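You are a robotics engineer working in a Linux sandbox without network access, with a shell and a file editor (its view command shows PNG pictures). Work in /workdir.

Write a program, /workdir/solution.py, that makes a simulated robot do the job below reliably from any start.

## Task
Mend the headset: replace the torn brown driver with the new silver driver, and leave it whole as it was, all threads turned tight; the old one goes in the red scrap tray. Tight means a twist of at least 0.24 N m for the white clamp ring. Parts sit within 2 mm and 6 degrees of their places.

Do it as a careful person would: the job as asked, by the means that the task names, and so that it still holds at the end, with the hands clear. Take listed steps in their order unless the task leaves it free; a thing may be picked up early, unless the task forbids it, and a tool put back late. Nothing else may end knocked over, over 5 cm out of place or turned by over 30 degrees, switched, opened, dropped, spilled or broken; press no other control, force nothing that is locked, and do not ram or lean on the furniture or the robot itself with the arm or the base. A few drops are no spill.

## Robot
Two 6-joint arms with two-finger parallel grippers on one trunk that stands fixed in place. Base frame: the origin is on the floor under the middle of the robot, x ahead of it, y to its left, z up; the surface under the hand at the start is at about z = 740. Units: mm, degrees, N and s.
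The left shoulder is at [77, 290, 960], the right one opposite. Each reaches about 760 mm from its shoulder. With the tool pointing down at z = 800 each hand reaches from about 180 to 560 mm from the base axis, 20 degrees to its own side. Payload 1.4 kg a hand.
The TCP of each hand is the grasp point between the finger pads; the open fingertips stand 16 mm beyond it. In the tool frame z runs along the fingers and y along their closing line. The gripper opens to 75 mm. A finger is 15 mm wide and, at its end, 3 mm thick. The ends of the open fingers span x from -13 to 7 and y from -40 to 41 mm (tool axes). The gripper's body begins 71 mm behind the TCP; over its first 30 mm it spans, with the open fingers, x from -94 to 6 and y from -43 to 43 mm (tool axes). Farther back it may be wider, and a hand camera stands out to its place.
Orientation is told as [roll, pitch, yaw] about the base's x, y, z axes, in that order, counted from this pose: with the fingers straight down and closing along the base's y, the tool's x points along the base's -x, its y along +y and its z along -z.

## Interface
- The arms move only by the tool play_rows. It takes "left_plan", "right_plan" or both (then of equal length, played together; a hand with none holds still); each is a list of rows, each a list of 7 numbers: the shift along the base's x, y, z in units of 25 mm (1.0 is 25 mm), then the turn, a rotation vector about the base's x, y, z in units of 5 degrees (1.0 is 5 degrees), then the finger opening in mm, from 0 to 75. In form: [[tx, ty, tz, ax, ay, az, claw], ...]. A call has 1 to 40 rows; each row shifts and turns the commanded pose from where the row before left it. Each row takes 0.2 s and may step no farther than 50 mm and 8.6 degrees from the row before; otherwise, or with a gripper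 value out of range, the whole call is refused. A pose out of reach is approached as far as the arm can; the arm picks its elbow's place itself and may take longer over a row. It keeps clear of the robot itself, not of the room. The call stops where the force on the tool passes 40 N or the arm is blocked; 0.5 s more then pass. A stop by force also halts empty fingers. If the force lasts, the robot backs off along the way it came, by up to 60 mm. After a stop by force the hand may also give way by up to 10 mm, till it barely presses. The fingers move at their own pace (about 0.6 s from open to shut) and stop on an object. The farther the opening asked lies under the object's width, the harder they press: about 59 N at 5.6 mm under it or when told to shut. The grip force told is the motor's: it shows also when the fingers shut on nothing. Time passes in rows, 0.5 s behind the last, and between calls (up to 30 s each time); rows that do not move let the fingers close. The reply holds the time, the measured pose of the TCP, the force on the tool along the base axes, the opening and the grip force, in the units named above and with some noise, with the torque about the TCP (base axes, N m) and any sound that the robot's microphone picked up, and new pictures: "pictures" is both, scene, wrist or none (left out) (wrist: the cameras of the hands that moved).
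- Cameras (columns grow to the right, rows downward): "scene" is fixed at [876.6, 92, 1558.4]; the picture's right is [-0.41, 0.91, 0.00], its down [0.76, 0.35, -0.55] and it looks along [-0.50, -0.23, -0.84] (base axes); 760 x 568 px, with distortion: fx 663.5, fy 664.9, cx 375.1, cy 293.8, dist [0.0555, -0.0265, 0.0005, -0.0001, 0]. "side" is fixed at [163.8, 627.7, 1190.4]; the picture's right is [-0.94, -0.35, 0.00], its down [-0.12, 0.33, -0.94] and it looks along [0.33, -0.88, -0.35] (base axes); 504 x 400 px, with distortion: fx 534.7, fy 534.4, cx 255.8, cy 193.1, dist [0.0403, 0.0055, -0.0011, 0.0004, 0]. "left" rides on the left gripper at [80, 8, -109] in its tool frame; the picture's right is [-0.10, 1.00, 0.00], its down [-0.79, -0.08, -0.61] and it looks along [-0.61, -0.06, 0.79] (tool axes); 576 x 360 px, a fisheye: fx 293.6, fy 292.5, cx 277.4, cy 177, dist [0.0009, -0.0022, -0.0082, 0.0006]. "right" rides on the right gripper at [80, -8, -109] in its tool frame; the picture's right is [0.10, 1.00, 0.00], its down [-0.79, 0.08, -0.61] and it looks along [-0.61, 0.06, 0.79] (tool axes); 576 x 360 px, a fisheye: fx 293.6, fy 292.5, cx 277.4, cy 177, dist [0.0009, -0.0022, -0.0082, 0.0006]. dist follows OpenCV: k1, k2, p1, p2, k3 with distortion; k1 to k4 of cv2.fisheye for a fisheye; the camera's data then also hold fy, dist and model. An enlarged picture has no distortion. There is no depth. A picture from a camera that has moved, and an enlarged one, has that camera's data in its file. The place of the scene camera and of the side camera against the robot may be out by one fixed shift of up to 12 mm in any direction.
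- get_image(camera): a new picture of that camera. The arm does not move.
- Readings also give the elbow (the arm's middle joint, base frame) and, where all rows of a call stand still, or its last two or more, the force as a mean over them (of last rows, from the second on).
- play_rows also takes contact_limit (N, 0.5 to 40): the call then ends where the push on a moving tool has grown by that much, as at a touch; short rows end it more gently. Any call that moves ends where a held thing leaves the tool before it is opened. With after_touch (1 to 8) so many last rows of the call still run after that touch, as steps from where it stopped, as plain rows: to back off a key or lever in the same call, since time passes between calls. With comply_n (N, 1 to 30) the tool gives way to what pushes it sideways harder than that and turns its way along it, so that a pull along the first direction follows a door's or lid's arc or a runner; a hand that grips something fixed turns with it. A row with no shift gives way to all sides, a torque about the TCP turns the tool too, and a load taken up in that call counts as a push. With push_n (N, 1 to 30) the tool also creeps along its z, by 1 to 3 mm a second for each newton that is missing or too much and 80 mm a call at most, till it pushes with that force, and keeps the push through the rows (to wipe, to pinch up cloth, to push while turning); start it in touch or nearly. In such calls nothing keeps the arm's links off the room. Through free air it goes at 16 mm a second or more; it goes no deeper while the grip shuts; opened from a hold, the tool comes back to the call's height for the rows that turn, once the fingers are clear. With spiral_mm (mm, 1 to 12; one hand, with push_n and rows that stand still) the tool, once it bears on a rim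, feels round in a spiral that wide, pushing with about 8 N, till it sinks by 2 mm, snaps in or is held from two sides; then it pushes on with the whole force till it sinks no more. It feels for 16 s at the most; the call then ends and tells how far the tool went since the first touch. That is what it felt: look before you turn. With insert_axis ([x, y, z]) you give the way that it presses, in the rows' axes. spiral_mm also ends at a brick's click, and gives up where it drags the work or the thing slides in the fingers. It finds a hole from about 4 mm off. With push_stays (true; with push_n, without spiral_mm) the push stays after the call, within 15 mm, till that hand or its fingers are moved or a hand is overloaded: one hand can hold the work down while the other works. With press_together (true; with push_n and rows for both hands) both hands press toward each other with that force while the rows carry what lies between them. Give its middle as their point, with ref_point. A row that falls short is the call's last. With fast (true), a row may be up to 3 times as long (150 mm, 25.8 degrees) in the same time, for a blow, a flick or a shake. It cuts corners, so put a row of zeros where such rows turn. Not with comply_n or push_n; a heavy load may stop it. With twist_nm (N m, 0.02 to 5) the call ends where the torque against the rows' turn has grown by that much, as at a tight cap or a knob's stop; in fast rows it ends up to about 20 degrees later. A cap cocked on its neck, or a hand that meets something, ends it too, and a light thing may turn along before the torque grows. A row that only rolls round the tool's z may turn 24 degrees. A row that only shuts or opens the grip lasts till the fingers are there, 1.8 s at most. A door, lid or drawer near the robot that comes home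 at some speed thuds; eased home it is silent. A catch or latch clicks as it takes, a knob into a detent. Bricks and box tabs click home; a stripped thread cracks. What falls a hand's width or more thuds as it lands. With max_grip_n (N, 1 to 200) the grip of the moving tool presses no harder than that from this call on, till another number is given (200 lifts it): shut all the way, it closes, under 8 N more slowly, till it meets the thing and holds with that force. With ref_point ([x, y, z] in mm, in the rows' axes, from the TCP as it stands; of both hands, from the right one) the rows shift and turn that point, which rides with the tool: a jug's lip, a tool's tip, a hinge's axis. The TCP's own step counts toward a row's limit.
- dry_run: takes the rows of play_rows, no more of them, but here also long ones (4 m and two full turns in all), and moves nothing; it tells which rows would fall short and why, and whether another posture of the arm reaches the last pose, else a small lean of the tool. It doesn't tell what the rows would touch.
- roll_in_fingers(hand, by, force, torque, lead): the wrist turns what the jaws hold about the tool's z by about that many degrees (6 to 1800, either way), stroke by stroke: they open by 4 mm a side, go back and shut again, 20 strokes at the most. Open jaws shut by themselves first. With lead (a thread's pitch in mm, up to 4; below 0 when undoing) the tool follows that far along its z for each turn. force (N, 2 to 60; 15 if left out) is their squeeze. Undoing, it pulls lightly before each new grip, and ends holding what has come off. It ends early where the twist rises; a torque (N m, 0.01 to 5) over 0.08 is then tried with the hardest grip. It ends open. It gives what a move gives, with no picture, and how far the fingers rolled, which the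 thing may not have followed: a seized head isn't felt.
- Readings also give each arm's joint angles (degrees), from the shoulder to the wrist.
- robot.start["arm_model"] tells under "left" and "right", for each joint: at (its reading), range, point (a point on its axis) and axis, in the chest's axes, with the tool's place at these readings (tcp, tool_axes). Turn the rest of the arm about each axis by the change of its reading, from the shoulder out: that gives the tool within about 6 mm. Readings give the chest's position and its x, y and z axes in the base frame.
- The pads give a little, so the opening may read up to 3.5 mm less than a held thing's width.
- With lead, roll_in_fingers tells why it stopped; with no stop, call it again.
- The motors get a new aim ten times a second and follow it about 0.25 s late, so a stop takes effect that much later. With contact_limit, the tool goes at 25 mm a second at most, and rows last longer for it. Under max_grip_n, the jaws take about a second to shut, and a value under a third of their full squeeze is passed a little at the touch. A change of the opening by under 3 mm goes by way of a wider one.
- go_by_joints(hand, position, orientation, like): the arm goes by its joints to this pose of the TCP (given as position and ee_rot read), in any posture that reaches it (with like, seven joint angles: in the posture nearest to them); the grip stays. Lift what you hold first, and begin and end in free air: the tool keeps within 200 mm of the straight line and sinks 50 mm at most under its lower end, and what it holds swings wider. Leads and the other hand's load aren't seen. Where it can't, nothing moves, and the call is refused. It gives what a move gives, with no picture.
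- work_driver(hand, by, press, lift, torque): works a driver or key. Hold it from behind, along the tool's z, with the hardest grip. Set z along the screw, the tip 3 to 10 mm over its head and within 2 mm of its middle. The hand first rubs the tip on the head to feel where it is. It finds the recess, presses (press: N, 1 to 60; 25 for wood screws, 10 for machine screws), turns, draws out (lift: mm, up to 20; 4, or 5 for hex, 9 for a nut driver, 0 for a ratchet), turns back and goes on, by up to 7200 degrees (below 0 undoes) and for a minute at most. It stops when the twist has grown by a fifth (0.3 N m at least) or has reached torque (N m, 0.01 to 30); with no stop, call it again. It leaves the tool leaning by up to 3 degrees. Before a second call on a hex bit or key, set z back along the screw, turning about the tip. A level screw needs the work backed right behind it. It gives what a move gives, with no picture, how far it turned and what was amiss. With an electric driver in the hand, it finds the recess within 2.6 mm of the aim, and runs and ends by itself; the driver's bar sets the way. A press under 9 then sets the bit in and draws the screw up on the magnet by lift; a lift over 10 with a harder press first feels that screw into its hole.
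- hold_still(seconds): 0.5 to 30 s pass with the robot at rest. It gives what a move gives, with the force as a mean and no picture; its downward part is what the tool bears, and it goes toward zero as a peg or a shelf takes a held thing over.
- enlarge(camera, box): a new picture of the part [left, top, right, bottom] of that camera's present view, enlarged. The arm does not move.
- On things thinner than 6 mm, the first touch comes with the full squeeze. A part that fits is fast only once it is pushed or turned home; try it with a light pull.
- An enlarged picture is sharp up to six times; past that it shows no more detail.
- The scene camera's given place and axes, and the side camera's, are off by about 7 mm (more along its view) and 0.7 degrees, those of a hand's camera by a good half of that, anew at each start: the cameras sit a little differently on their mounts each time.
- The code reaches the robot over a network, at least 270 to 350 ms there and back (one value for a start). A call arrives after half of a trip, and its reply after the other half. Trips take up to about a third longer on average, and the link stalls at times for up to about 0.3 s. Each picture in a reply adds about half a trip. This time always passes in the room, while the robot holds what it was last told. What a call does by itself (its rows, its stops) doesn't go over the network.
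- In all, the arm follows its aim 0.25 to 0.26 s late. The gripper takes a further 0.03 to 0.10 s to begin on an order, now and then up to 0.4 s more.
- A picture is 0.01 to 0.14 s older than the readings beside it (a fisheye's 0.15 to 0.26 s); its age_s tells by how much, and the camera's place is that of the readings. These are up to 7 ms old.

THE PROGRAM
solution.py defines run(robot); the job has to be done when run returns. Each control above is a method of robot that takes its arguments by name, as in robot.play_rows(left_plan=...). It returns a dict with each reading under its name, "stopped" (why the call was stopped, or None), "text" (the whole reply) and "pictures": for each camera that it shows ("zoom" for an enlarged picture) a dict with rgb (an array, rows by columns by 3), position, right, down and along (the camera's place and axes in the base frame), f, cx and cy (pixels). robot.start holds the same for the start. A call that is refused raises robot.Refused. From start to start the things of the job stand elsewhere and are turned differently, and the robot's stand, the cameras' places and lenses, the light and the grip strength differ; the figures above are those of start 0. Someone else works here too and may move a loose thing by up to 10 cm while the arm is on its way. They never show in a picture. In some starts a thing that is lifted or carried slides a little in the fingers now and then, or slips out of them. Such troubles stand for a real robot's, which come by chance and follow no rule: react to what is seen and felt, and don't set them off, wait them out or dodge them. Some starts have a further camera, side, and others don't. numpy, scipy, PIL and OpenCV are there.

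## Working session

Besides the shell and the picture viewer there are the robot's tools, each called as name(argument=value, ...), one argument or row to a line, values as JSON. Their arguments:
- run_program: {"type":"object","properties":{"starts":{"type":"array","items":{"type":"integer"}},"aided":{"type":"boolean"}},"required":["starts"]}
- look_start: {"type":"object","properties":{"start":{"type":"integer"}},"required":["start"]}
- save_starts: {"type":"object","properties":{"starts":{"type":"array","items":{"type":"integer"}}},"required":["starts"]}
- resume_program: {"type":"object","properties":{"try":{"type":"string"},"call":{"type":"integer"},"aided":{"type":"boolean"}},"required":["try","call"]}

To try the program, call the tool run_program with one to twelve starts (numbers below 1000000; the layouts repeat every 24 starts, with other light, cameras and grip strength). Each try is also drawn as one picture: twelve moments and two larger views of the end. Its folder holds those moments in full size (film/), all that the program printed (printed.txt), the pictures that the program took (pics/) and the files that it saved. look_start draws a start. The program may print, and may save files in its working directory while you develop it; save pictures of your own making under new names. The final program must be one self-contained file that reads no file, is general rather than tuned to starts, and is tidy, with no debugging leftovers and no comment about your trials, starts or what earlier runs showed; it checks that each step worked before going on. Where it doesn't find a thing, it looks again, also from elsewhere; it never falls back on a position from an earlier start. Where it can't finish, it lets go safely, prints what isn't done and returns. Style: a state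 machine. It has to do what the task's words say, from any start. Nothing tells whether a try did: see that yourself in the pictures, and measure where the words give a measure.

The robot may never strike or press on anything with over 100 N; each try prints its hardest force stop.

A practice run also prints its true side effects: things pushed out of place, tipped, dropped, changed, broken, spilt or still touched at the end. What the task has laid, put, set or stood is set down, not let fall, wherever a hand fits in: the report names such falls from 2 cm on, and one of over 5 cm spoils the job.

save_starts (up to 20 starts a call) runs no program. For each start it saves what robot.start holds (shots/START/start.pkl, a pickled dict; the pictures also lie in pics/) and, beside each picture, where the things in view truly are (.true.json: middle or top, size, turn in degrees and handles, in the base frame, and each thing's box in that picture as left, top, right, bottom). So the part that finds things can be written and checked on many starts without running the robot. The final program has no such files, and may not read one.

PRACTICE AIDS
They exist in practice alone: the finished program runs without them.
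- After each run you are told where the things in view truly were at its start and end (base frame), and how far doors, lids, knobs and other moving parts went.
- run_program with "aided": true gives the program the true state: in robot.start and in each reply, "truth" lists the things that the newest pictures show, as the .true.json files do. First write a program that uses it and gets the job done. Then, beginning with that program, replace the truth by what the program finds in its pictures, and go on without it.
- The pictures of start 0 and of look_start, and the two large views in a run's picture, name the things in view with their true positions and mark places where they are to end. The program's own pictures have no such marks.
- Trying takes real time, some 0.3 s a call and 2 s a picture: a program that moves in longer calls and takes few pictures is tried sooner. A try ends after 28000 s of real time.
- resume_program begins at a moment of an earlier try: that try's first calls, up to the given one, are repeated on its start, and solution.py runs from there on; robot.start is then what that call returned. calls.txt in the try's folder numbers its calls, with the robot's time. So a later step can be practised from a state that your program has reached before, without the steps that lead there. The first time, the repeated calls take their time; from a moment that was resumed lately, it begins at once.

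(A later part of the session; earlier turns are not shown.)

```bash
cd /workdir/dev; cat src/a_base.py
```

```text
"""Replace the torn driver of a one-ear headset.

All places are given in the mat's frame: origin in the middle of the teal mat, x away from the
robot, y along the mat to the left, z up, in mm.  The arms' own readings are several millimetres
and degrees off, so each hand finds its true pose from the mat's grid and finds the parts in the
same picture.  The job itself is the state machine in class Job.
"""
import copy
from dataclasses import dataclass

import cv2
import numpy as np
from scipy.ndimage import map_coordinates
from scipy.optimize import least_squares
from scipy.spatial.transform import Rotation

UP = np.array([0.0, 0.0, 1.0])
FINGERS_DOWN = np.diag([-1.0, 1.0, -1.0])
CIRCLE = np.array([[np.cos(angle), np.sin(angle), 0] for angle in np.radians(range(0, 360, 10))])

MAT_HALF = np.array([156.0, 396.0])
MAT_THICKNESS = 12.0
TABLE_HEIGHT = 740.0
GRID_PITCH = 50


class Setback(Exception):
    """A step did not work out; the state machine looks again and retries."""


# ---------------------------------------------------------------- geometry

def rotation(vector):
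    """Rotation matrix of a rotation vector in degrees."""
    return Rotation.from_rotvec(vector, degrees=True).as_matrix()


def rotation_vector(matrix):
    return Rotation.from_matrix(matrix).as_rotvec(degrees=True)


def attitude(yaw, tilt):
    """Tool axes with the fingers leaning by tilt towards the heading yaw and closing level."""
    return rotation([0, 0, yaw]) @ rotation([0, -tilt, 0]) @ FINGERS_DOWN


def heading(vector):
    return float(np.degrees(np.arctan2(vector[1], vector[0])))


def wrap(angle):
    return (angle + 180) % 360 - 180


def at(place, z):
    return np.array([place[0], place[1], z], float)


def apart(a, b=(0.0, 0.0)):
    """Level distance between two places."""
    return float(np.hypot(a[0] - b[0], a[1] - b[1]))


def ground(place):
    """Height of the surface at a place: the mat, or the table beside it."""
    return 0.0 if np.all(np.abs(place[:2]) < MAT_HALF + 4) else -MAT_THICKNESS


def robust(residuals):
    """Residuals for least_squares that give outliers little weight."""
    return np.sign(residuals) * np.sqrt(np.log1p(residuals ** 2))


class Kinematics:
    """The arm's model, to tell which poses it reaches with room to spare."""

    JOINTS = [0, 1, 3, 4, 5, 6]
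    LEAST_ELBOW_BEND = 42
    LIMIT_MARGIN = 5

    def __init__(self, start, name):
        model = start["arm_model"][name]
        chest = np.array(start["chest position"])
        self.rest = np.array(model["at"])[self.JOINTS]
        self.points = np.array(model["point"])[self.JOINTS] + chest
        self.axes = np.array(model["axis"])[self.JOINTS]
        self.axes /= np.linalg.norm(self.axes, axis=1, keepdims=True)
        self.tcp = np.array(model["tcp"]) + chest
        self.tool = Rotation.from_matrix(np.array(model["tool_axes"]).T).as_matrix()
        limits = np.array(model["range"], float)[self.JOINTS]
        self.low, self.high = limits[:, 0] + self.LIMIT_MARGIN, limits[:, 1] - self.LIMIT_MARGIN
        self.low[2] = self.LEAST_ELBOW_BEND

    def forward(self, angles):
        turn, shift, axes, points = np.eye(3), np.zeros(3), [], []
        steps = rotation(self.axes * (angles - self.rest)[:, None])
        for axis, point, step in zip(self.axes, self.points, steps):
            axes.append(turn @ axis)
            points.append(turn @ point + shift)
            shift = turn @ (point - step @ point) + shift
            turn = turn @ step
        tcp = turn @ self.tcp + shift
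        jacobian = np.vstack([np.radians(np.cross(axes, tcp - points)).T, 3 * np.array(axes).T])
        return tcp, turn @ self.tool, jacobian

    def reaches(self, tcp, tool):
        angles = self.rest.copy()
        for _ in range(30):
            now, now_tool, jacobian = self.forward(angles)
            error = np.r_[tcp - now, 3 * rotation_vector(tool @ now_tool.T)]
            if np.linalg.norm(error) < 0.5:
                return bool(np.all((angles > self.low) & (angles < self.high)))
            step = jacobian.T @ np.linalg.solve(jacobian @ jacobian.T + 0.03 * np.eye(6), error)
            angles += step * min(1, 20 / np.abs(step).max())
            angles[2] = max(angles[2], 15)
        return False


# ---------------------------------------------------------------- pictures

class View:
    """A picture with its lens, the camera's pose and two colour measures.

    warmth is log(red / the mean of green and blue) and light is log(red), both counted from the
    mat's colour.  Warmth hardly changes in shadow: 0 on the mat, about 0.4 on anything grey.
    """

    def __init__(self, picture, mat_colour=None):
        self.rgb = picture["rgb"]
        self.focal = np.array([picture["f"], picture.get("fy", picture["f"])])
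        self.centre = np.array([picture["cx"], picture["cy"]])
        self.fisheye = picture.get("model") == "fisheye"
        self.dist = picture.get("dist")
        axes = np.c_[picture["right"], picture["down"], picture["along"]]
        self.axes = Rotation.from_matrix(axes).as_matrix()
        self.position = np.array(picture["position"], float)
        logs = np.log(cv2.GaussianBlur(self.rgb.astype(np.float32), (0, 0), 0.8) + 4)
        self.warmth = logs[..., 0] - (logs[..., 1] + logs[..., 2]) / 2
        if mat_colour is None:
            teal = (self.warmth < min(-0.2, np.percentile(self.warmth, 8) + 0.15)) & (self.rgb[..., 1] > 60)
            mat_colour = np.median(logs[teal], axis=0) if teal.any() else np.log([115, 180, 178])
        self.mat_colour = mat_colour
        self.warmth -= mat_colour[0] - (mat_colour[1] + mat_colour[2]) / 2
        self.light = logs[..., 0] - mat_colour[0]
        self.clear = np.ones_like(self.light)

    @property
    def mat(self):
        return (self.warmth < 0.16) & (self.light > -1.0) & (self.clear > 0)

    @property
    def bare(self):
        """The mat less its rims and less thin dark things, which take on its colour."""
        thin = cv2.morphologyEx(self.light, cv2.MORPH_BLACKHAT, np.ones((15, 15))) > 0.3
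        return cv2.erode((self.mat & ~thin).astype(np.uint8), np.ones((3, 3)))

    def posed(self, axes, position):
        view = copy.copy(self)
        view.axes, view.position = axes, position
        return view

    def nudged(self, change):
        """The view with the camera turned by change[:3] and shifted by change[3:]."""
        return self.posed(rotation(change[:3]) @ self.axes, self.position + change[3:])

    def project(self, points):
        local = (np.asarray(points, float) - self.position) @ self.axes
        across, depth = local[..., :2], local[..., 2]
        if self.fisheye:
            radius = np.linalg.norm(across, axis=-1)
            angle = np.minimum(np.arctan2(radius, depth), 1.5)
            scale = angle * np.polyval([*self.dist[::-1], 1], angle ** 2) / np.maximum(radius, 1e-9)
        else:
            scale = 1 / np.maximum(depth, 1e-3)
            if self.dist is not None:
                square = np.minimum((across ** 2).sum(-1) * scale ** 2, 1)
                scale = scale * np.polyval([self.dist[4], self.dist[1], self.dist[0], 1], square)
        return self.centre + self.focal * across * scale[..., None]

    def rays(self, pixels):
        flat = (np.asarray(pixels, float) - self.centre) / self.focal
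        if self.fisheye:
            angle = radius = np.linalg.norm(flat, axis=-1)
            for _ in range(6):
                angle = radius / np.polyval([*self.dist[::-1], 1], angle ** 2)
            flat = flat * (np.tan(angle) / np.maximum(radius, 1e-9))[..., None]
        rays = np.concatenate([flat, np.ones_like(flat[..., :1])], axis=-1) @ self.axes.T
        return rays / np.linalg.norm(rays, axis=-1, keepdims=True)

    def on_plane(self, pixels, z):
        rays = self.rays(pixels)
        return self.position + rays * ((z - self.position[2]) / np.minimum(rays[..., 2:], -0.05))

    def pixels_per_mm(self, point):
        return self.focal[0] / np.linalg.norm(point - self.position)

    def hide(self, points):
        """Mark the outline of these points as hidden."""
        hull = cv2.convexHull(np.clip(self.project(points), -5000, 5000).astype(np.int32))
        cv2.fillConvexPoly(self.clear, hull, 0)


def sample(image, pixels):
    """Values of an image at fractional pixels; 0 outside it."""
    return map_coordinates(image.astype(np.float32), [pixels[..., 1], pixels[..., 0]], order=1)


def line_normals(view, points, directions):
    """Pixels of these points, the picture's step for 1 mm along each line, and the lines' normals."""
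    pixels = view.project(points)
    steps = view.project(points + directions) - pixels
    normals = np.c_[-steps[:, 1], steps[:, 0]] / (np.linalg.norm(steps, axis=1, keepdims=True) + 1e-9)
    return pixels, steps, normals


def plane_points(xs, ys, z):
    x, y = np.meshgrid(xs, ys, indexing="ij")
    return np.dstack([x, y, np.full(x.shape, float(z))])


# ---------------------------------------------------------------- the mat

POSE_DOUBT = np.array([3.0, 3.0, 3.0, 12.0, 12.0, 12.0])


def best_rectangle(evidence, half, middle, reach, cell):
    """Mean evidence, axes and middle of the level rectangle that covers the most evidence."""
    square = plane_points(*[np.arange(-reach, reach, cell)] * 2, 0)
    best = (-np.inf, None, None)
    for yaw in range(-90, 90, 3):
        axes = rotation([0, 0, yaw])
        points = middle + square @ axes.T
        cover = cv2.blur(evidence(points), tuple(int(side / cell) * 2 + 1 for side in half[::-1]), borderType=cv2.BORDER_CONSTANT)
        if cover.max() > best[0]:
            best = (cover.max(), axes, points[np.unravel_index(cover.argmax(), cover.shape)])
    return best


def find_mat(views):
    """Rough axes and origin of the mat in the base frame, from views posed in the base frame."""
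    votes = [np.where(view.mat, 1.0, np.where(view.light > 0, -0.4, 0.0)) for view in views]

    def evidence(points):
        return np.clip(sum(sample(vote, view.project(points)) for vote, view in zip(votes, views)), -0.4, 1)

    score, axes, origin = best_rectangle(evidence, MAT_HALF, np.array([400, 0, TABLE_HEIGHT + MAT_THICKNESS]), 750, 8)
    if score < 0.25:
        raise Setback("the mat is not in view")
    return axes, origin


def fit_mat_outline(view):
    """The view, posed so that the mat's border lies where the picture shows it."""
    mat = cv2.morphologyEx(view.mat.astype(np.uint8), cv2.MORPH_OPEN, np.ones((3, 3)))
    outlines = [c[::2, 0] for c in cv2.findContours(mat, cv2.RETR_EXTERNAL, cv2.CHAIN_APPROX_NONE)[0] if len(c) > 60]
    if not outlines:
        return view
    pixels = np.vstack(outlines).astype(float)
    soft = cv2.GaussianBlur(mat.astype(np.float32), (0, 0), 2)
    outward = -np.c_[sample(cv2.Sobel(soft, -1, 1, 0), pixels), sample(cv2.Sobel(soft, -1, 0, 1), pixels)]
    outward /= np.linalg.norm(outward, axis=1, keepdims=True) + 1e-9
    table = (view.warmth > 0.2) & (view.light > -0.1)
    border = np.all([sample(table, pixels + step * outward) > 0.5 for step in (3, 9)], axis=0)
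    border &= sample(view.mat, pixels + 16 * outward) < 0.5
    pixels = (pixels + 0.5 * outward)[border]

    def residuals(change, scale):
        moved = view.nudged(change)
        points = moved.on_plane(pixels, 0)
        slant = view.focal[0] * moved.position[2] / ((points - moved.position) ** 2).sum(1)
        return np.r_[robust(np.max(np.abs(points[:, :2]) - MAT_HALF, axis=1) * slant / scale), change / POSE_DOUBT]

    change = np.zeros(6)
    for scale in (20, 8, 3, 1.5):
        change = least_squares(residuals, change, args=(scale,), x_scale=POSE_DOUBT, max_nfev=20).x
    return view.nudged(change)


def grid_samples():
    lines_x, lines_y = [np.arange(-(half - 10) // GRID_PITCH + 1, (half - 10) // GRID_PITCH + 1) * GRID_PITCH
                        for half in MAT_HALF]
    along_y = plane_points(lines_x, np.arange(-385, 386, 6), 0).reshape(-1, 3)
    along_x = plane_points(np.arange(-147, 148, 6), lines_y, 0).reshape(-1, 3)
    return np.vstack([along_y, along_x]), np.repeat([[0, 1.0, 0], [1.0, 0, 0]], [len(along_y), len(along_x)], axis=0)


GRID_POINTS, GRID_DIRECTIONS = grid_samples()


def fit_mat_grid(view, windows):
    """The view posed by the mat's grid lines, and the number of line pieces that agree with it.

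    In each pass the lines are sought within so many pixels of where the pose so far puts them.
    """
    mat = cv2.erode(view.mat.astype(np.uint8), np.ones((5, 5)), borderValue=0).astype(np.float32)
    grey = np.log(cv2.GaussianBlur(view.rgb.astype(np.float32) @ np.float32([0.55, 0.3, 0.15]), (0, 0), 0.7) + 4)
    change, agreeing = np.zeros(6), 0
    for window in windows:
        moved = view.nudged(change)
        pixels, steps, normals = line_normals(moved, GRID_POINTS, GRID_DIRECTIONS)
        to_next_line = moved.project(GRID_POINTS + GRID_PITCH * GRID_DIRECTIONS[:, [1, 0, 2]]) - pixels
        free = np.abs((to_next_line * normals).sum(1)) > 2.5 * window
        for side in (-1, 0, 1):
            free &= sample(mat, pixels + side * min(window, 6) * normals) > 0.9
        if free.sum() < 30:
            continue
        points, pixels, steps, normals = GRID_POINTS[free], pixels[free], steps[free], normals[free]
        offsets = np.linspace(-window, window, 2 * max(12, int(window)) + 1)
        across = pixels[:, None] + offsets[:, None] * normals[:, None]
        flank = (np.maximum(2.5, 0.9 * np.linalg.norm(steps, axis=1))[:, None] * normals)[:, None]
        along = np.linspace(-6, 6, 11)[:, None, None, None] * steps[:, None]
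        left, middle, right = [sample(grey, across + side * flank + along).mean(0) for side in (-1, 0, 1)]
        ridge = (middle - (left + right) / 2) * (middle > np.maximum(left, right) + 0.005) * (sample(mat, across) > 0.9)
        peak = ridge.argmax(1)
        found = (peak > 0) & (peak < len(offsets) - 1)
        points, normals = points[found], normals[found]
        seen = pixels[found] + offsets[peak[found], None] * normals

        def residuals(change, scale):
            misses = ((view.nudged(change).project(points) - seen) * normals).sum(1)
            return np.r_[robust(misses / scale), change / POSE_DOUBT]

        for scale in (window / 4, max(0.35, window / 14)):
            fit = least_squares(residuals, change, args=(scale,), x_scale=POSE_DOUBT, max_nfev=25)
            change = fit.x
        agreeing = int((np.abs(fit.fun[:-6]) < 1).sum())
    return view.nudged(change), agreeing
```

```bash
cd /workdir/dev; cat src/b_hand.py
```

```text
# ---------------------------------------------------------------- the hands

TIP = np.array([1.5, 0.0, 14.5])
FULL_OPENING = 75.0
LEAST_TILT = 12

# Corners of one finger in tool axes, with y counted from its gripping face.
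FINGER_CORNERS = np.array([[6.99, 0, 14.68], [-4.14, 0, 14.46], [7.04, 2.83, 14.0], [7.24, 7.5, -12.94],
                           [7.59, 16.02, -34.02], [-28.53, 0, -14.37], [8, 24, -54], [-62, 0, -54]])
FINGER_EDGES = [(4, 3), (3, 2), (0, 1), (1, 5)]


def finger(side, opening):
    return (FINGER_CORNERS + [0, opening / 2, 0]) * [1, side, 1]


def fit_fingers(views, opening, change, windows):
    """How the camera must be nudged, in tool axes, for the fingers' edges to match these views."""
    points, directions, sides = [], [], []
    for side in (-1, 1):
        corners = finger(side, opening)
        for a, b in FINGER_EDGES:
            length = np.linalg.norm(corners[b] - corners[a])
            for share in np.linspace(0.1, 0.9, int(length)):
                points.append(corners[a] + share * (corners[b] - corners[a]))
                directions.append((corners[b] - corners[a]) / length)
                sides.append([side])
    points, directions = np.array(points), np.array(directions)
    greys = [cv2.GaussianBlur(view.rgb.astype(np.float32).mean(2), (0, 0), 0.6) for view in views]
    doubt = np.array([0.17, 0.17, 0.17, 5, 5, 5])
    for window in windows:
        edges = []
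        for view, grey in zip(views, greys):
            scale = view.focal[0] / 300
            pixels, _, normals = line_normals(view.nudged(change), points, directions)
            normals = normals * sides
            offsets = np.arange(-window * scale, window * scale + 0.01, 0.25)
            across = pixels[:, None] + offsets[:, None] * normals[:, None]
            peak = (sample(grey, across + 0.75 * normals[:, None]) - sample(grey, across - 0.75 * normals[:, None])).argmax(1)
            seen = pixels + offsets[peak, None] * normals
            inside, outside = sample(grey, seen - 3 * normals), sample(grey, seen + 3 * normals)
            found = (peak > 0) & (peak < len(offsets) - 1) & (inside > 0) & (outside > 1.8 * inside)
            edges.append((view, points[found], seen[found], normals[found] / scale ** 0.5))

        def residuals(change):
            misses = [((view.nudged(change).project(p) - seen) * normals).sum(1) for view, p, seen, normals in edges]
            return np.r_[robust(np.concatenate(misses) / (0.15 * window)), change / doubt]

        change = least_squares(residuals, change, x_scale=[0.5, 0.5, 0.5, 1, 1, 1]).x
    return change


class Hand:
    """One arm, steered by the middle of its finger ends (the tip) in the mat's frame."""

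    def __init__(self, robot, name):
        self.robot, self.name = robot, name
        self.kinematics = Kinematics(robot.start, name)
        self.heard = []
        self.read(robot.start)
        self.aim_tcp, self.aim_tool = self.tcp, self.tool
        self.claw = FULL_OPENING
        self.grip = None
        self.reach_known = {}
        self.view = View(robot.start["pictures"][name])
        self.mat_colour = self.view.mat_colour
        self.mount_axes = self.tool.T @ self.view.axes
        self.mount_place = self.tool.T @ (self.view.position - self.tcp)

    def read(self, reply):
        self.tcp = np.array(reply[f"{self.name}_position"], float)
        self.tool = Rotation.from_euler("xyz", reply[f"{self.name}_ee_rot"], degrees=True).as_matrix() @ FINGERS_DOWN
        self.joints = [float(angle) for angle in reply[f"{self.name}_joint angles"]]
        self.twist = float(reply[f"{self.name}_wrist_torque"][2])
        self.opening = float(reply[f"{self.name}_gripper_width"])
        self.listen(reply)

    def listen(self, reply):
        self.heard += str(reply.get("heard", "")).replace(",", " ").split()

    def set_mat(self, axes, origin):
        """Take the mat's pose in the base frame; looks correct what follows from it."""
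        self.mat_axes, self.mat_origin = axes, origin
        self.axes_fix, self.tip_fix = axes.T, -axes.T @ origin

    def correct(self, tip, axes):
        """Take this as the true pose that goes with the present readings."""
        self.axes_fix, self.tip_fix = axes @ self.tool.T, tip - self.mat_axes.T @ self.read_tip

    @property
    def read_tip(self):
        return self.tcp + self.tool @ TIP

    @property
    def tip(self):
        return self.mat_axes.T @ self.read_tip + self.tip_fix

    @property
    def axes(self):
        return self.axes_fix @ self.tool

    @property
    def yaw(self):
        return heading(self.axes[:, 1]) - 90

    @property
    def pivot(self):
        """Where the arm's first axis stands."""
        return self.mat_axes.T @ (self.kinematics.points[0] - self.mat_origin)

    def outward(self, place):
        """The heading in which the arm reaches out to a place."""
        return heading(at(place, 0) - self.pivot)

    def reaches(self, tip, yaw, tilt, headroom=60):
        tool = self.mat_axes @ attitude(yaw, tilt)
        tcp = self.mat_axes @ tip + self.mat_origin - tool @ TIP
        return all(self.kinematics.reaches(tcp + lift * UP, tool) for lift in (0, headroom))

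    def reaches_out(self, place, tilt):
        """Whether the arm can work at a place with the tool leaning straight outward."""
        key = (round(apart(place, self.pivot) / 8), round(place[2] / 15), round(tilt))
        if key not in self.reach_known:
            self.reach_known[key] = self.reaches(place, self.outward(place), tilt)
        return self.reach_known[key]

    def least_tilt(self, place):
        return next((tilt for tilt in range(LEAST_TILT, 46, 2) if self.reaches_out(place, tilt)), np.inf)

    # -- seeing

    def calibrate(self):
        """Find how the camera sits on its mount from the fingers' outlines."""
        wide = self.view.posed(self.mount_axes, self.mount_place)
        change = fit_fingers([wide], self.opening, np.zeros(6), (20, 12, 6, 3, 2))
        ends = [wide.nudged(change).project([2, side * (self.opening / 2 + 3), -3]) for side in (-1, 1)]
        close = [self.enlarge(end, 55).posed(self.mount_axes, self.mount_place) for end in ends]
        mounted = wide.nudged(fit_fingers(close, self.opening, change, (2, 1, 1)))
        self.mount_axes, self.mount_place = mounted.axes, mounted.position

    def enlarge(self, pixel, half):
        height, width = self.view.rgb.shape[:2]
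        half = int(np.clip(half, 48, height // 2 - 1))
        x, y = np.clip(pixel, half, [width - half, height - half]).astype(int).tolist()
        reply = self.robot.enlarge(camera=self.name, box=[x - half, y - half, x + half, y + half])
        self.listen(reply)
        return View(reply["pictures"]["zoom"], self.mat_colour)

    def as_mounted(self, view):
        """The view at the camera's present pose, with the fingers marked as hiding what is behind."""
        view = view.posed(self.axes @ self.mount_axes, self.tip + self.axes @ (self.mount_place - TIP))
        view.clear = np.ones_like(view.light)
        for side in (-1, 1):
            view.hide(self.tip + (finger(side, self.opening) - TIP) @ self.axes.T)
        view.clear = cv2.erode(view.clear, np.ones((5, 5)))
        return view

    def localise(self, view, doubt=28):
        """Correct the hand's pose by the mat in this view; tells whether that worked."""
        guess = self.as_mounted(view)
        fits = [fit_mat_grid(guess, (24, 12, 6, 3, 2))]
        if guess.position[2] > 230 or fits[0][1] < 80:
            fits.append(fit_mat_grid(fit_mat_outline(guess), (8, 5, 3, 2)))
        self.view = guess
        for fitted, agreeing in sorted(fits, key=lambda fit: -fit[1]):
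            axes = fitted.axes @ self.mount_axes.T
            tip = fitted.position - axes @ (self.mount_place - TIP)
            if agreeing >= 40 and np.linalg.norm(tip - self.tip) < doubt:
                self.correct(tip, axes)
                self.view = fitted
                return True
        return False

    def look(self):
        reply = self.play([np.zeros(6)], pictures="wrist")
        return self.localise(View(reply["pictures"][self.name], self.mat_colour))

    def zoom(self, point, radius):
        """An enlarged view of so many mm round a point, from the pose of the last look."""
        return self.as_mounted(self.enlarge(self.view.project(point), radius * self.view.pixels_per_mm(point)))

    # -- moving

    def play(self, steps, **options):
        """Play steps (shift in mm and turn in degrees, base axes) with the present claw order."""
        rows = [[*(step[:3] / 25).tolist(), *(step[3:] / 5).tolist(), float(self.claw)] for step in steps]
        reply = self.robot.play_rows(**{f"{self.name}_plan": rows}, **options)
        self.read(reply)
        if reply["stopped"] or "out of reach" in reply["text"]:
            self.regain_aim()
            raise Setback(f"the {self.name} arm was stopped: {reply['stopped'] or 'out of reach'}")
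        return reply

    def regain_aim(self):
        """After a stop the commanded pose is unknown: command the pose that is read."""
        self.aim_tcp, self.aim_tool = self.tcp, self.tool
        angles = Rotation.from_matrix(self.tool @ FINGERS_DOWN).as_euler("xyz", degrees=True)
        try:
            self.read(self.robot.go_by_joints(hand=self.name, position=self.tcp.tolist(),
                                              orientation=angles.tolist(), like=self.joints))
        except self.robot.Refused:
            pass

    def nudge(self, shift, turn=(0, 0, 0), pace=20, rest=0):
        """Shift the commanded tip and turn the tool about it (mat axes), at pace mm a row at most."""
        shift, turn = self.mat_axes @ np.asarray(shift, float), self.axes_fix.T @ np.asarray(turn, float)
        count = int(max(1, np.ceil(np.linalg.norm(shift) / pace), np.ceil(np.linalg.norm(turn) / 6)))
        steps = []
        for _ in range(count):
            tool = rotation(turn / count) @ self.aim_tool
            step = shift / count + (self.aim_tool - tool) @ TIP
            steps.append(np.r_[step, turn / count])
            self.aim_tcp, self.aim_tool = self.aim_tcp + step, tool
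        steps += [np.zeros(6)] * rest
        for first in range(0, len(steps), 40):
            self.play(steps[first:first + 40])

    @property
    def lag(self):
        """How far the tip is read from where it is commanded."""
        return self.mat_axes.T @ (self.read_tip - self.aim_tcp - self.aim_tool @ TIP)

    def move(self, tip, axes, pace=20):
        """Command a pose outright; joint friction leaves the tip up to a centimetre off it."""
        self.nudge(tip - self.tip + self.lag, rotation_vector(axes @ (self.axes_fix @ self.aim_tool).T), pace, rest=1)

    def relax(self):
        """Take back most of a command that lies under the hand, so that it neither pushes nor creeps."""
        if self.lag[2] > 2:
            self.nudge(0.75 * self.lag, 0.75 * self.axes_fix @ rotation_vector(self.tool @ self.aim_tool.T))

    def ease_up(self, distance):
        """Rise by this much and little more."""
        height = self.tip[2] + distance
        for _ in range(15):
            if self.tip[2] < height:
                self.nudge(np.clip(height - self.tip[2], 2, 5) * UP, pace=3)

    def rise_to(self, z, pace=10):
        for _ in range(5):
            if self.tip[2] > z - 2:
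                return
            self.nudge(max(z - self.tip[2] + self.lag[2] + 6, 4) * UP, pace=pace)
        raise Setback(f"the {self.name} hand does not come up")

    def hover(self, tip, axes, clearance):
        """Travel with the tip over the height clearance, come down to this pose and look."""
        height = max(tip[2] + 16, clearance + 10)
        self.rise_to(clearance)
        self.move(at(tip, height), axes)
        self.nudge((tip[2] - 7 - height) * UP, pace=11, rest=1)
        if not self.look():
            self.nudge(15 * UP, rest=1)
            if not self.look():
                raise Setback(f"the {self.name} hand does not see the mat's grid")

    def align(self, goal, axes):
        """Bring the tip over the goal and the tool to these axes."""
        for _ in range(4):
            miss, turn = at(goal - self.tip, 0), rotation_vector(axes @ self.axes.T)
            if apart(miss) < 2 and np.linalg.norm(turn[:2]) < 1.2 and abs(turn[2]) < 4:
                break
            self.nudge(0.8 * miss, 0.9 * turn, rest=1)

    def descend(self, goal, above=0.0, stall=12.0):
        """Step down to so far above the goal, steering sideways; False if something is in the way.

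        Short steps, all downward, keep the joints' friction on one side, so that the tip lands
        within about a millimetre.
        """
        unanswered = 0.0
        for _ in range(40):
            miss, height = goal - self.tip, self.tip[2]
            left = -miss[2] - above
            if left < (0.6 if above == 0 else 1.5):
                return True
            if unanswered > max(stall, min(1.5 * left, 14)):
                break
            step = min(np.clip(0.35 * -miss[2], 2, 7), 0.8 * left)
            self.nudge([*np.clip(0.5 * miss[:2], -2, 2), -step])
            unanswered = unanswered + step if height - self.tip[2] < min(0.5, 0.3 * step) else 0.0
        return False

    def centre(self, goal, tolerance):
        """Correct sideways until a look shows the tip over the goal."""
        for _ in range(4):
            if apart(goal, self.tip) < tolerance:
                return True
            for _ in range(4):
                self.nudge(at(np.clip(0.6 * (goal - self.tip), -2.5, 2.5), 0))
                if apart(goal, self.tip) < 0.7 * tolerance:
                    break
            self.look()
        return apart(goal, self.tip) < tolerance

    def open(self, width):
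        self.claw = width
        self.play([np.zeros(6)] * 4)

    def shut(self, force):
        self.claw = 0
        self.play([np.zeros(6)] * 9, max_grip_n=force)
```

```bash
cd /workdir/dev; cat src/c_parts.py
```

```text
# ---------------------------------------------------------------- the parts

def warm(view):
    return np.minimum(view.warmth, 1.0)


def bright(view):
    return view.light


def dark(view):
    return -view.light


def white(view):
    return view.light + 1.5 * np.minimum(view.warmth, 0.5)


def colourless(view):
    return -np.minimum(np.abs(view.warmth - 0.45), 0.45)


def not_backdrop(view):
    """Low on the mat and on the pale table, high on grey and dark things."""
    return np.minimum(2 * np.minimum(view.warmth, 0.4), 2.0 - 2 * view.light)


@dataclass(frozen=True)
class Edge:
    """Where a colour measure drops as one leaves a round part.

    The edge is the silhouette of some circles (radius, height under the top), or of the hole they
    enclose, between two angles counted from the side that faces the camera.
    """
    measure: object
    circles: tuple
    arc: tuple = (0, 180)
    hole: bool = False


@dataclass(frozen=True)
class Looks:
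    """A part's edges, and the colour of a circle on its top."""
    edges: tuple
    face_radius: float
    face_warmth: tuple
    face_light: tuple


@dataclass(frozen=True, eq=False)
class Part:
    name: str
    radius: float
    height: float
    seat: float      # height of its top when it sits in the cup
    entry: float     # from this far above its seat on, it may meet the cup
    width: float     # what the fingers read when they hold it
    opening: float   # finger opening to go round it
    depth: float     # how far under its top the tip goes
    force: float
    looks: Looks
    aside: float = 0.0   # the grip's distance from its axis


def rounding(radius, side):
    """Circles that make up the rounded top of the pad."""
    return tuple((radius + side * 9.5 * np.sin(a), 9.5 * (np.cos(a) - 1)) for a in np.radians(range(0, 91, 10)))


PAD = Part("ear pad", radius=47.3, height=31.5, seat=57.5, entry=10, width=18.3, opening=36, depth=11, force=25, aside=38,
           looks=Looks((Edge(not_backdrop, rounding(37.75, 1), (85, 180)),
                        Edge(bright, ((46.75, -21.2),), (0, 50)),
                        Edge(warm, rounding(38.3, -1), (0, 60), hole=True)),
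                       37.5, (0.2, 0.8), (-0.7, 0.7)))
RING = Part("clamp ring", radius=27, height=15, seat=42.0, entry=11, width=52.6, opening=66, depth=8, force=30,
            looks=Looks((Edge(white, ((26.9, -0.4), (27.1, -15.2))),
                         Edge(colourless, ((17.5, -0.2), (17.6, -1.8)), hole=True)),
                        22.0, (0.25, 0.75), (-0.2, 1.3)))
GRILLE = Part("grille", radius=22.5, height=5.9, seat=39.4, entry=7.5, width=43.6, opening=58, depth=3.6, force=15,
              looks=Looks((Edge(warm, ((22.05, 0.2),), (90, 180)), Edge(bright, ((22.27, -0.75),), (0, 80))),
                          19.0, (0.8, 1.9), (-0.1, 1.3)))
OLD_DRIVER = Part("torn driver", radius=20, height=16, seat=38.7, entry=6, width=38.8, opening=54, depth=3.6, force=12,
                  looks=Looks((Edge(warm, ((18.35, 0.3),), (0, 90)), Edge(warm, ((18.6, -0.35),), (90, 180))),
                              16.0, (0.65, 1.6), (-2.6, 0.45)))
NEW_DRIVER = Part("new driver", radius=20, height=16, seat=38.7, entry=6, width=38.8, opening=54, depth=3.8, force=12,
                  looks=Looks((Edge(bright, ((17.95, 0.4),), (0, 90)), Edge(bright, ((18.15, -0.35),), (90, 180)),
                               Edge(dark, ((19.5, 0.3), (19.7, -8.1)))),
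                              12.5, (0.15, 0.8), (-0.3, 1.3)))
DRIVERS = (OLD_DRIVER, NEW_DRIVER)


@dataclass
class Sighting:
    """A part as seen: the middle of its top, its axis, and the line of sight to it.

    The distance along the line of sight is the least certain, so what is known of the part's place
    is used to fix it.
    """
    top: np.ndarray
    axis: np.ndarray
    ray: np.ndarray
    quality: float

    def at_height(self, z):
        return self.top + self.ray * (z - self.top[2]) / self.ray[2]

    def over(self, place):
        """The point of the line of sight that lies nearest to the vertical through a place."""
        return self.top + self.ray * ((place - self.top)[:2] @ self.ray[:2]) / (self.ray[:2] @ self.ray[:2])

    @property
    def lean(self):
        return float(np.degrees(np.arccos(min(1.0, self.axis[2]))))


def edge_points(edge, view, top, axes=np.eye(3)):
    """Points on an edge, in the part's axes, and the directions that lead off the part in the view."""
    camera = axes.T @ (view.position - top)
    angles = np.arange(edge.arc[0] + 2.5, edge.arc[1], 5)
    angles = np.radians(heading(camera) + np.r_[angles, -angles])
    outward = np.c_[np.cos(angles), np.sin(angles), 0 * angles]
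    points = np.array([radius * outward + z * UP for radius, z in edge.circles])
    across = np.cross(np.cross(UP, outward), camera - points.mean(0))
    across *= (-1 if edge.hole else 1) / np.linalg.norm(across, axis=1, keepdims=True)
    return points[(points * across).sum(2).argmax(0), np.arange(len(angles))], across


def face_matches(view, looks, top, axes=np.eye(3)):
    pixels = view.project(top + looks.face_radius * CIRCLE @ axes.T)
    pixels = pixels[sample(view.clear, pixels) > 0.9]
    warmth, light = sample(view.warmth, pixels), sample(view.light, pixels)
    fitting = ((looks.face_warmth[0] < warmth) & (warmth < looks.face_warmth[1])
               & (looks.face_light[0] < light) & (light < looks.face_light[1]))
    return len(pixels) >= 12 and fitting.mean() > 0.65


def scan(view, part, middle, reach, step, measures):
    """The place within reach of middle, at its height, where the part's edges stand out best."""
    offsets = np.arange(-reach, reach + 0.01, step)
    tops = (middle + plane_points(offsets, offsets, 0)).reshape(-1, 1, 3)
    votes = []
    for edge, image in zip(part.looks.edges, measures):
        points, across = (rows[::2] for rows in edge_points(edge, view, middle))
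        inside, outside = [view.project(tops + points + side * 0.7 * step * across) for side in (-1, 1)]
        shown = sample(view.clear, inside) * sample(view.clear, outside)
        votes.append(np.clip((sample(image, inside) - sample(image, outside)) / 0.35, -0.5, 1) * shown)
    score = np.hstack(votes).mean(1)
    return score.max(), tops[score.argmax(), 0]


def fit_part(view, part, guess, reach=9.0):
    """The part, with its top within reach of the guess, or None."""
    measures = [edge.measure(view) for edge in part.looks.edges]
    top = scan(view, part, np.asarray(guess, float), reach, 1.5, measures)[1]
    doubt = np.array([20, 20, 4, 8, 8])
    blur = max(0.3, 1.2 / view.pixels_per_mm(top))

    def pose(change):
        return top + change[:3], rotation([change[3], change[4], 0])

    change, quality = np.zeros(5), 0.0
    for window in (3.0, 2.0, 1.0, 1.0):
        place, axes = pose(change)
        window += blur
        offsets = np.linspace(-window, window, 41)
        rows, shown = [], 0
        for edge, image in zip(part.looks.edges, measures):
            points, across = edge_points(edge, view, place, axes)
            pixels, steps, _ = line_normals(view, place + points @ axes.T, across @ axes.T)
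            line = pixels[:, None] + offsets[:, None] * steps[:, None]
            drop = sample(image, line - blur * steps[:, None]) - sample(image, line + blur * steps[:, None])
            weights = np.maximum(drop - 0.8 * drop.max(1, keepdims=True), 0) + 1e-9
            weights *= np.abs(offsets - offsets[drop.argmax(1), None]) < 1.5 * blur
            seen = pixels + (weights @ offsets / weights.sum(1))[:, None] * steps
            clear = sample(view.clear, line).min(1) > 0.9
            shown += clear.sum()
            rows.append(np.c_[points, seen, steps / (steps ** 2).sum(1, keepdims=True)][clear & (drop.max(1) > 0.1)])
        rows = np.vstack(rows)
        if len(rows) < 20:
            return None

        def residuals(change):
            place, axes = pose(change)
            misses = ((view.project(place + rows[:, :3] @ axes.T) - rows[:, 3:5]) * rows[:, 5:]).sum(1)
            return np.r_[robust(misses / (0.25 * window)), change / doubt]

        fit = least_squares(residuals, change, max_nfev=25)
        change, quality = fit.x, (np.abs(fit.fun[:-5]) < 1).sum() / shown
    place, axes = pose(change)
    if quality < 0.42 or not face_matches(view, part.looks, place, axes):
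        return None
    return Sighting(place, axes[:, 2], (place - view.position) / np.linalg.norm(place - view.position), quality)


def search(view, part, z):
    """Places all over the mat and round it where the part may lie with its top at z, best first."""
    measures = [edge.measure(view) for edge in part.looks.edges]
    found = []
    for middle in plane_points(np.arange(-175, 176, 50), np.arange(-425, 426, 50), z).reshape(-1, 3):
        pixels = view.project(middle + plane_points(*[np.arange(-30, 31, 6)] * 2, 0))
        if sample((view.clear > 0) & ~view.mat, pixels).mean() > 0.04:
            found.append(scan(view, part, middle, 25, 2.5, measures))
    places = []
    for score, top in sorted(found, key=lambda entry: -entry[0]):
        if score > 0.25 and face_matches(view, part.looks, top) and all(apart(top, other) > 15 for other in places):
            places.append(top)
    return places


DOT_CIRCLE, DOT_HEIGHT, DOT_COUNT = 32.0, 25.6, 12


def fit_cup(view, guess):
    """The cup's axis from the white dots on its baffle, with z = how far it is lifted; or None."""
    grey = cv2.GaussianBlur(view.rgb.astype(np.float32).mean(2), (0, 0), 1)
    size = int(7 * view.pixels_per_mm(at(guess, DOT_HEIGHT))) | 1
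    around = cv2.morphologyEx(grey, cv2.MORPH_OPEN, cv2.getStructuringElement(cv2.MORPH_ELLIPSE, (size, size)))
    peak = cv2.dilate(grey, np.ones((size // 2, size // 2)))
    blobs = ((grey > 1.5 * around + 8) & (grey > (peak + around) / 2)).astype(np.uint8)
    dots = []
    for outline in cv2.findContours(blobs, cv2.RETR_EXTERNAL, cv2.CHAIN_APPROX_NONE)[0]:
        rim = view.on_plane(outline[:, 0], DOT_HEIGHT)
        middle = (rim.max(0) + rim.min(0)) / 2
        radii = np.linalg.norm(rim - middle, axis=1)
        if len(rim) >= 12 and 1.6 < radii.mean() < 2.9 and radii.std() < 0.12 * radii.mean() and 22 < apart(middle, guess) < 44:
            dots.append(middle)
    if len(dots) < 4:
        return None
    dots = np.array(dots)
    middle = least_squares(lambda m: np.linalg.norm(dots[:, :2] - m, axis=1) - DOT_CIRCLE, guess[:2], loss="soft_l1").x
    angles = np.arctan2(dots[:, 1] - middle[1], dots[:, 0] - middle[0])
    pitch = 2 * np.pi / DOT_COUNT
    phase = np.angle(np.exp(1j * DOT_COUNT * angles).sum()) / DOT_COUNT
    angles = np.round((angles - phase) / pitch) * pitch

    def residuals(x):
        ring = DOT_CIRCLE * np.c_[np.cos(angles + x[3]), np.sin(angles + x[3]), 0 * angles]
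        return (view.on_plane(view.project(x[:3] + DOT_HEIGHT * UP + ring), DOT_HEIGHT) - dots)[:, :2].ravel()

    fit = least_squares(residuals, [*middle, 0, phase], loss="soft_l1", f_scale=0.2, x_scale=[1, 1, 1, 0.03])
    return fit.x[:3] if np.median(np.abs(fit.fun)) < 0.4 else None


TRAY_HALF, TRAY_HEIGHT, TRAY_FLOOR = np.array([55.0, 42.5]), 22.0, 4.0


def red(view):
    logs = np.log(cv2.GaussianBlur(view.rgb.astype(np.float32), (0, 0), 1) + 4)
    return (view.warmth > 0.75) & (logs[..., 0] - 2 * logs[..., 1] + logs[..., 2] > 0.25)


def tray_is_filled(view, tray):
    """Whether a driver's top, which is not red, shows in the middle of the tray."""
    points = (tray + plane_points(*[np.arange(-36, 37, 2)] * 2, TRAY_HEIGHT - 2)).reshape(-1, 3)
    points = points[np.linalg.norm(points[:, :2] - tray[:2], axis=1) < 36]
    return sample(~red(view) & (view.clear > 0), view.project(points)).mean() > 0.15


def find_tray(view):
    """The middle of the red tray, or None.  Its footprint is red both at its foot and at its rim."""
    votes = np.where(red(view), 1.0, -1.0) * view.clear

    def evidence(points):
        return np.min([sample(votes, view.project(points + z * UP)) for z in (1, TRAY_HEIGHT - 1)], axis=0)

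    middle = np.zeros(3)
    for reach, cell in ((520, 8), (110, 2.5)):
        score, _, middle = best_rectangle(evidence, TRAY_HALF - 2, middle, reach, cell)
    return middle if score > 0.3 else None
```

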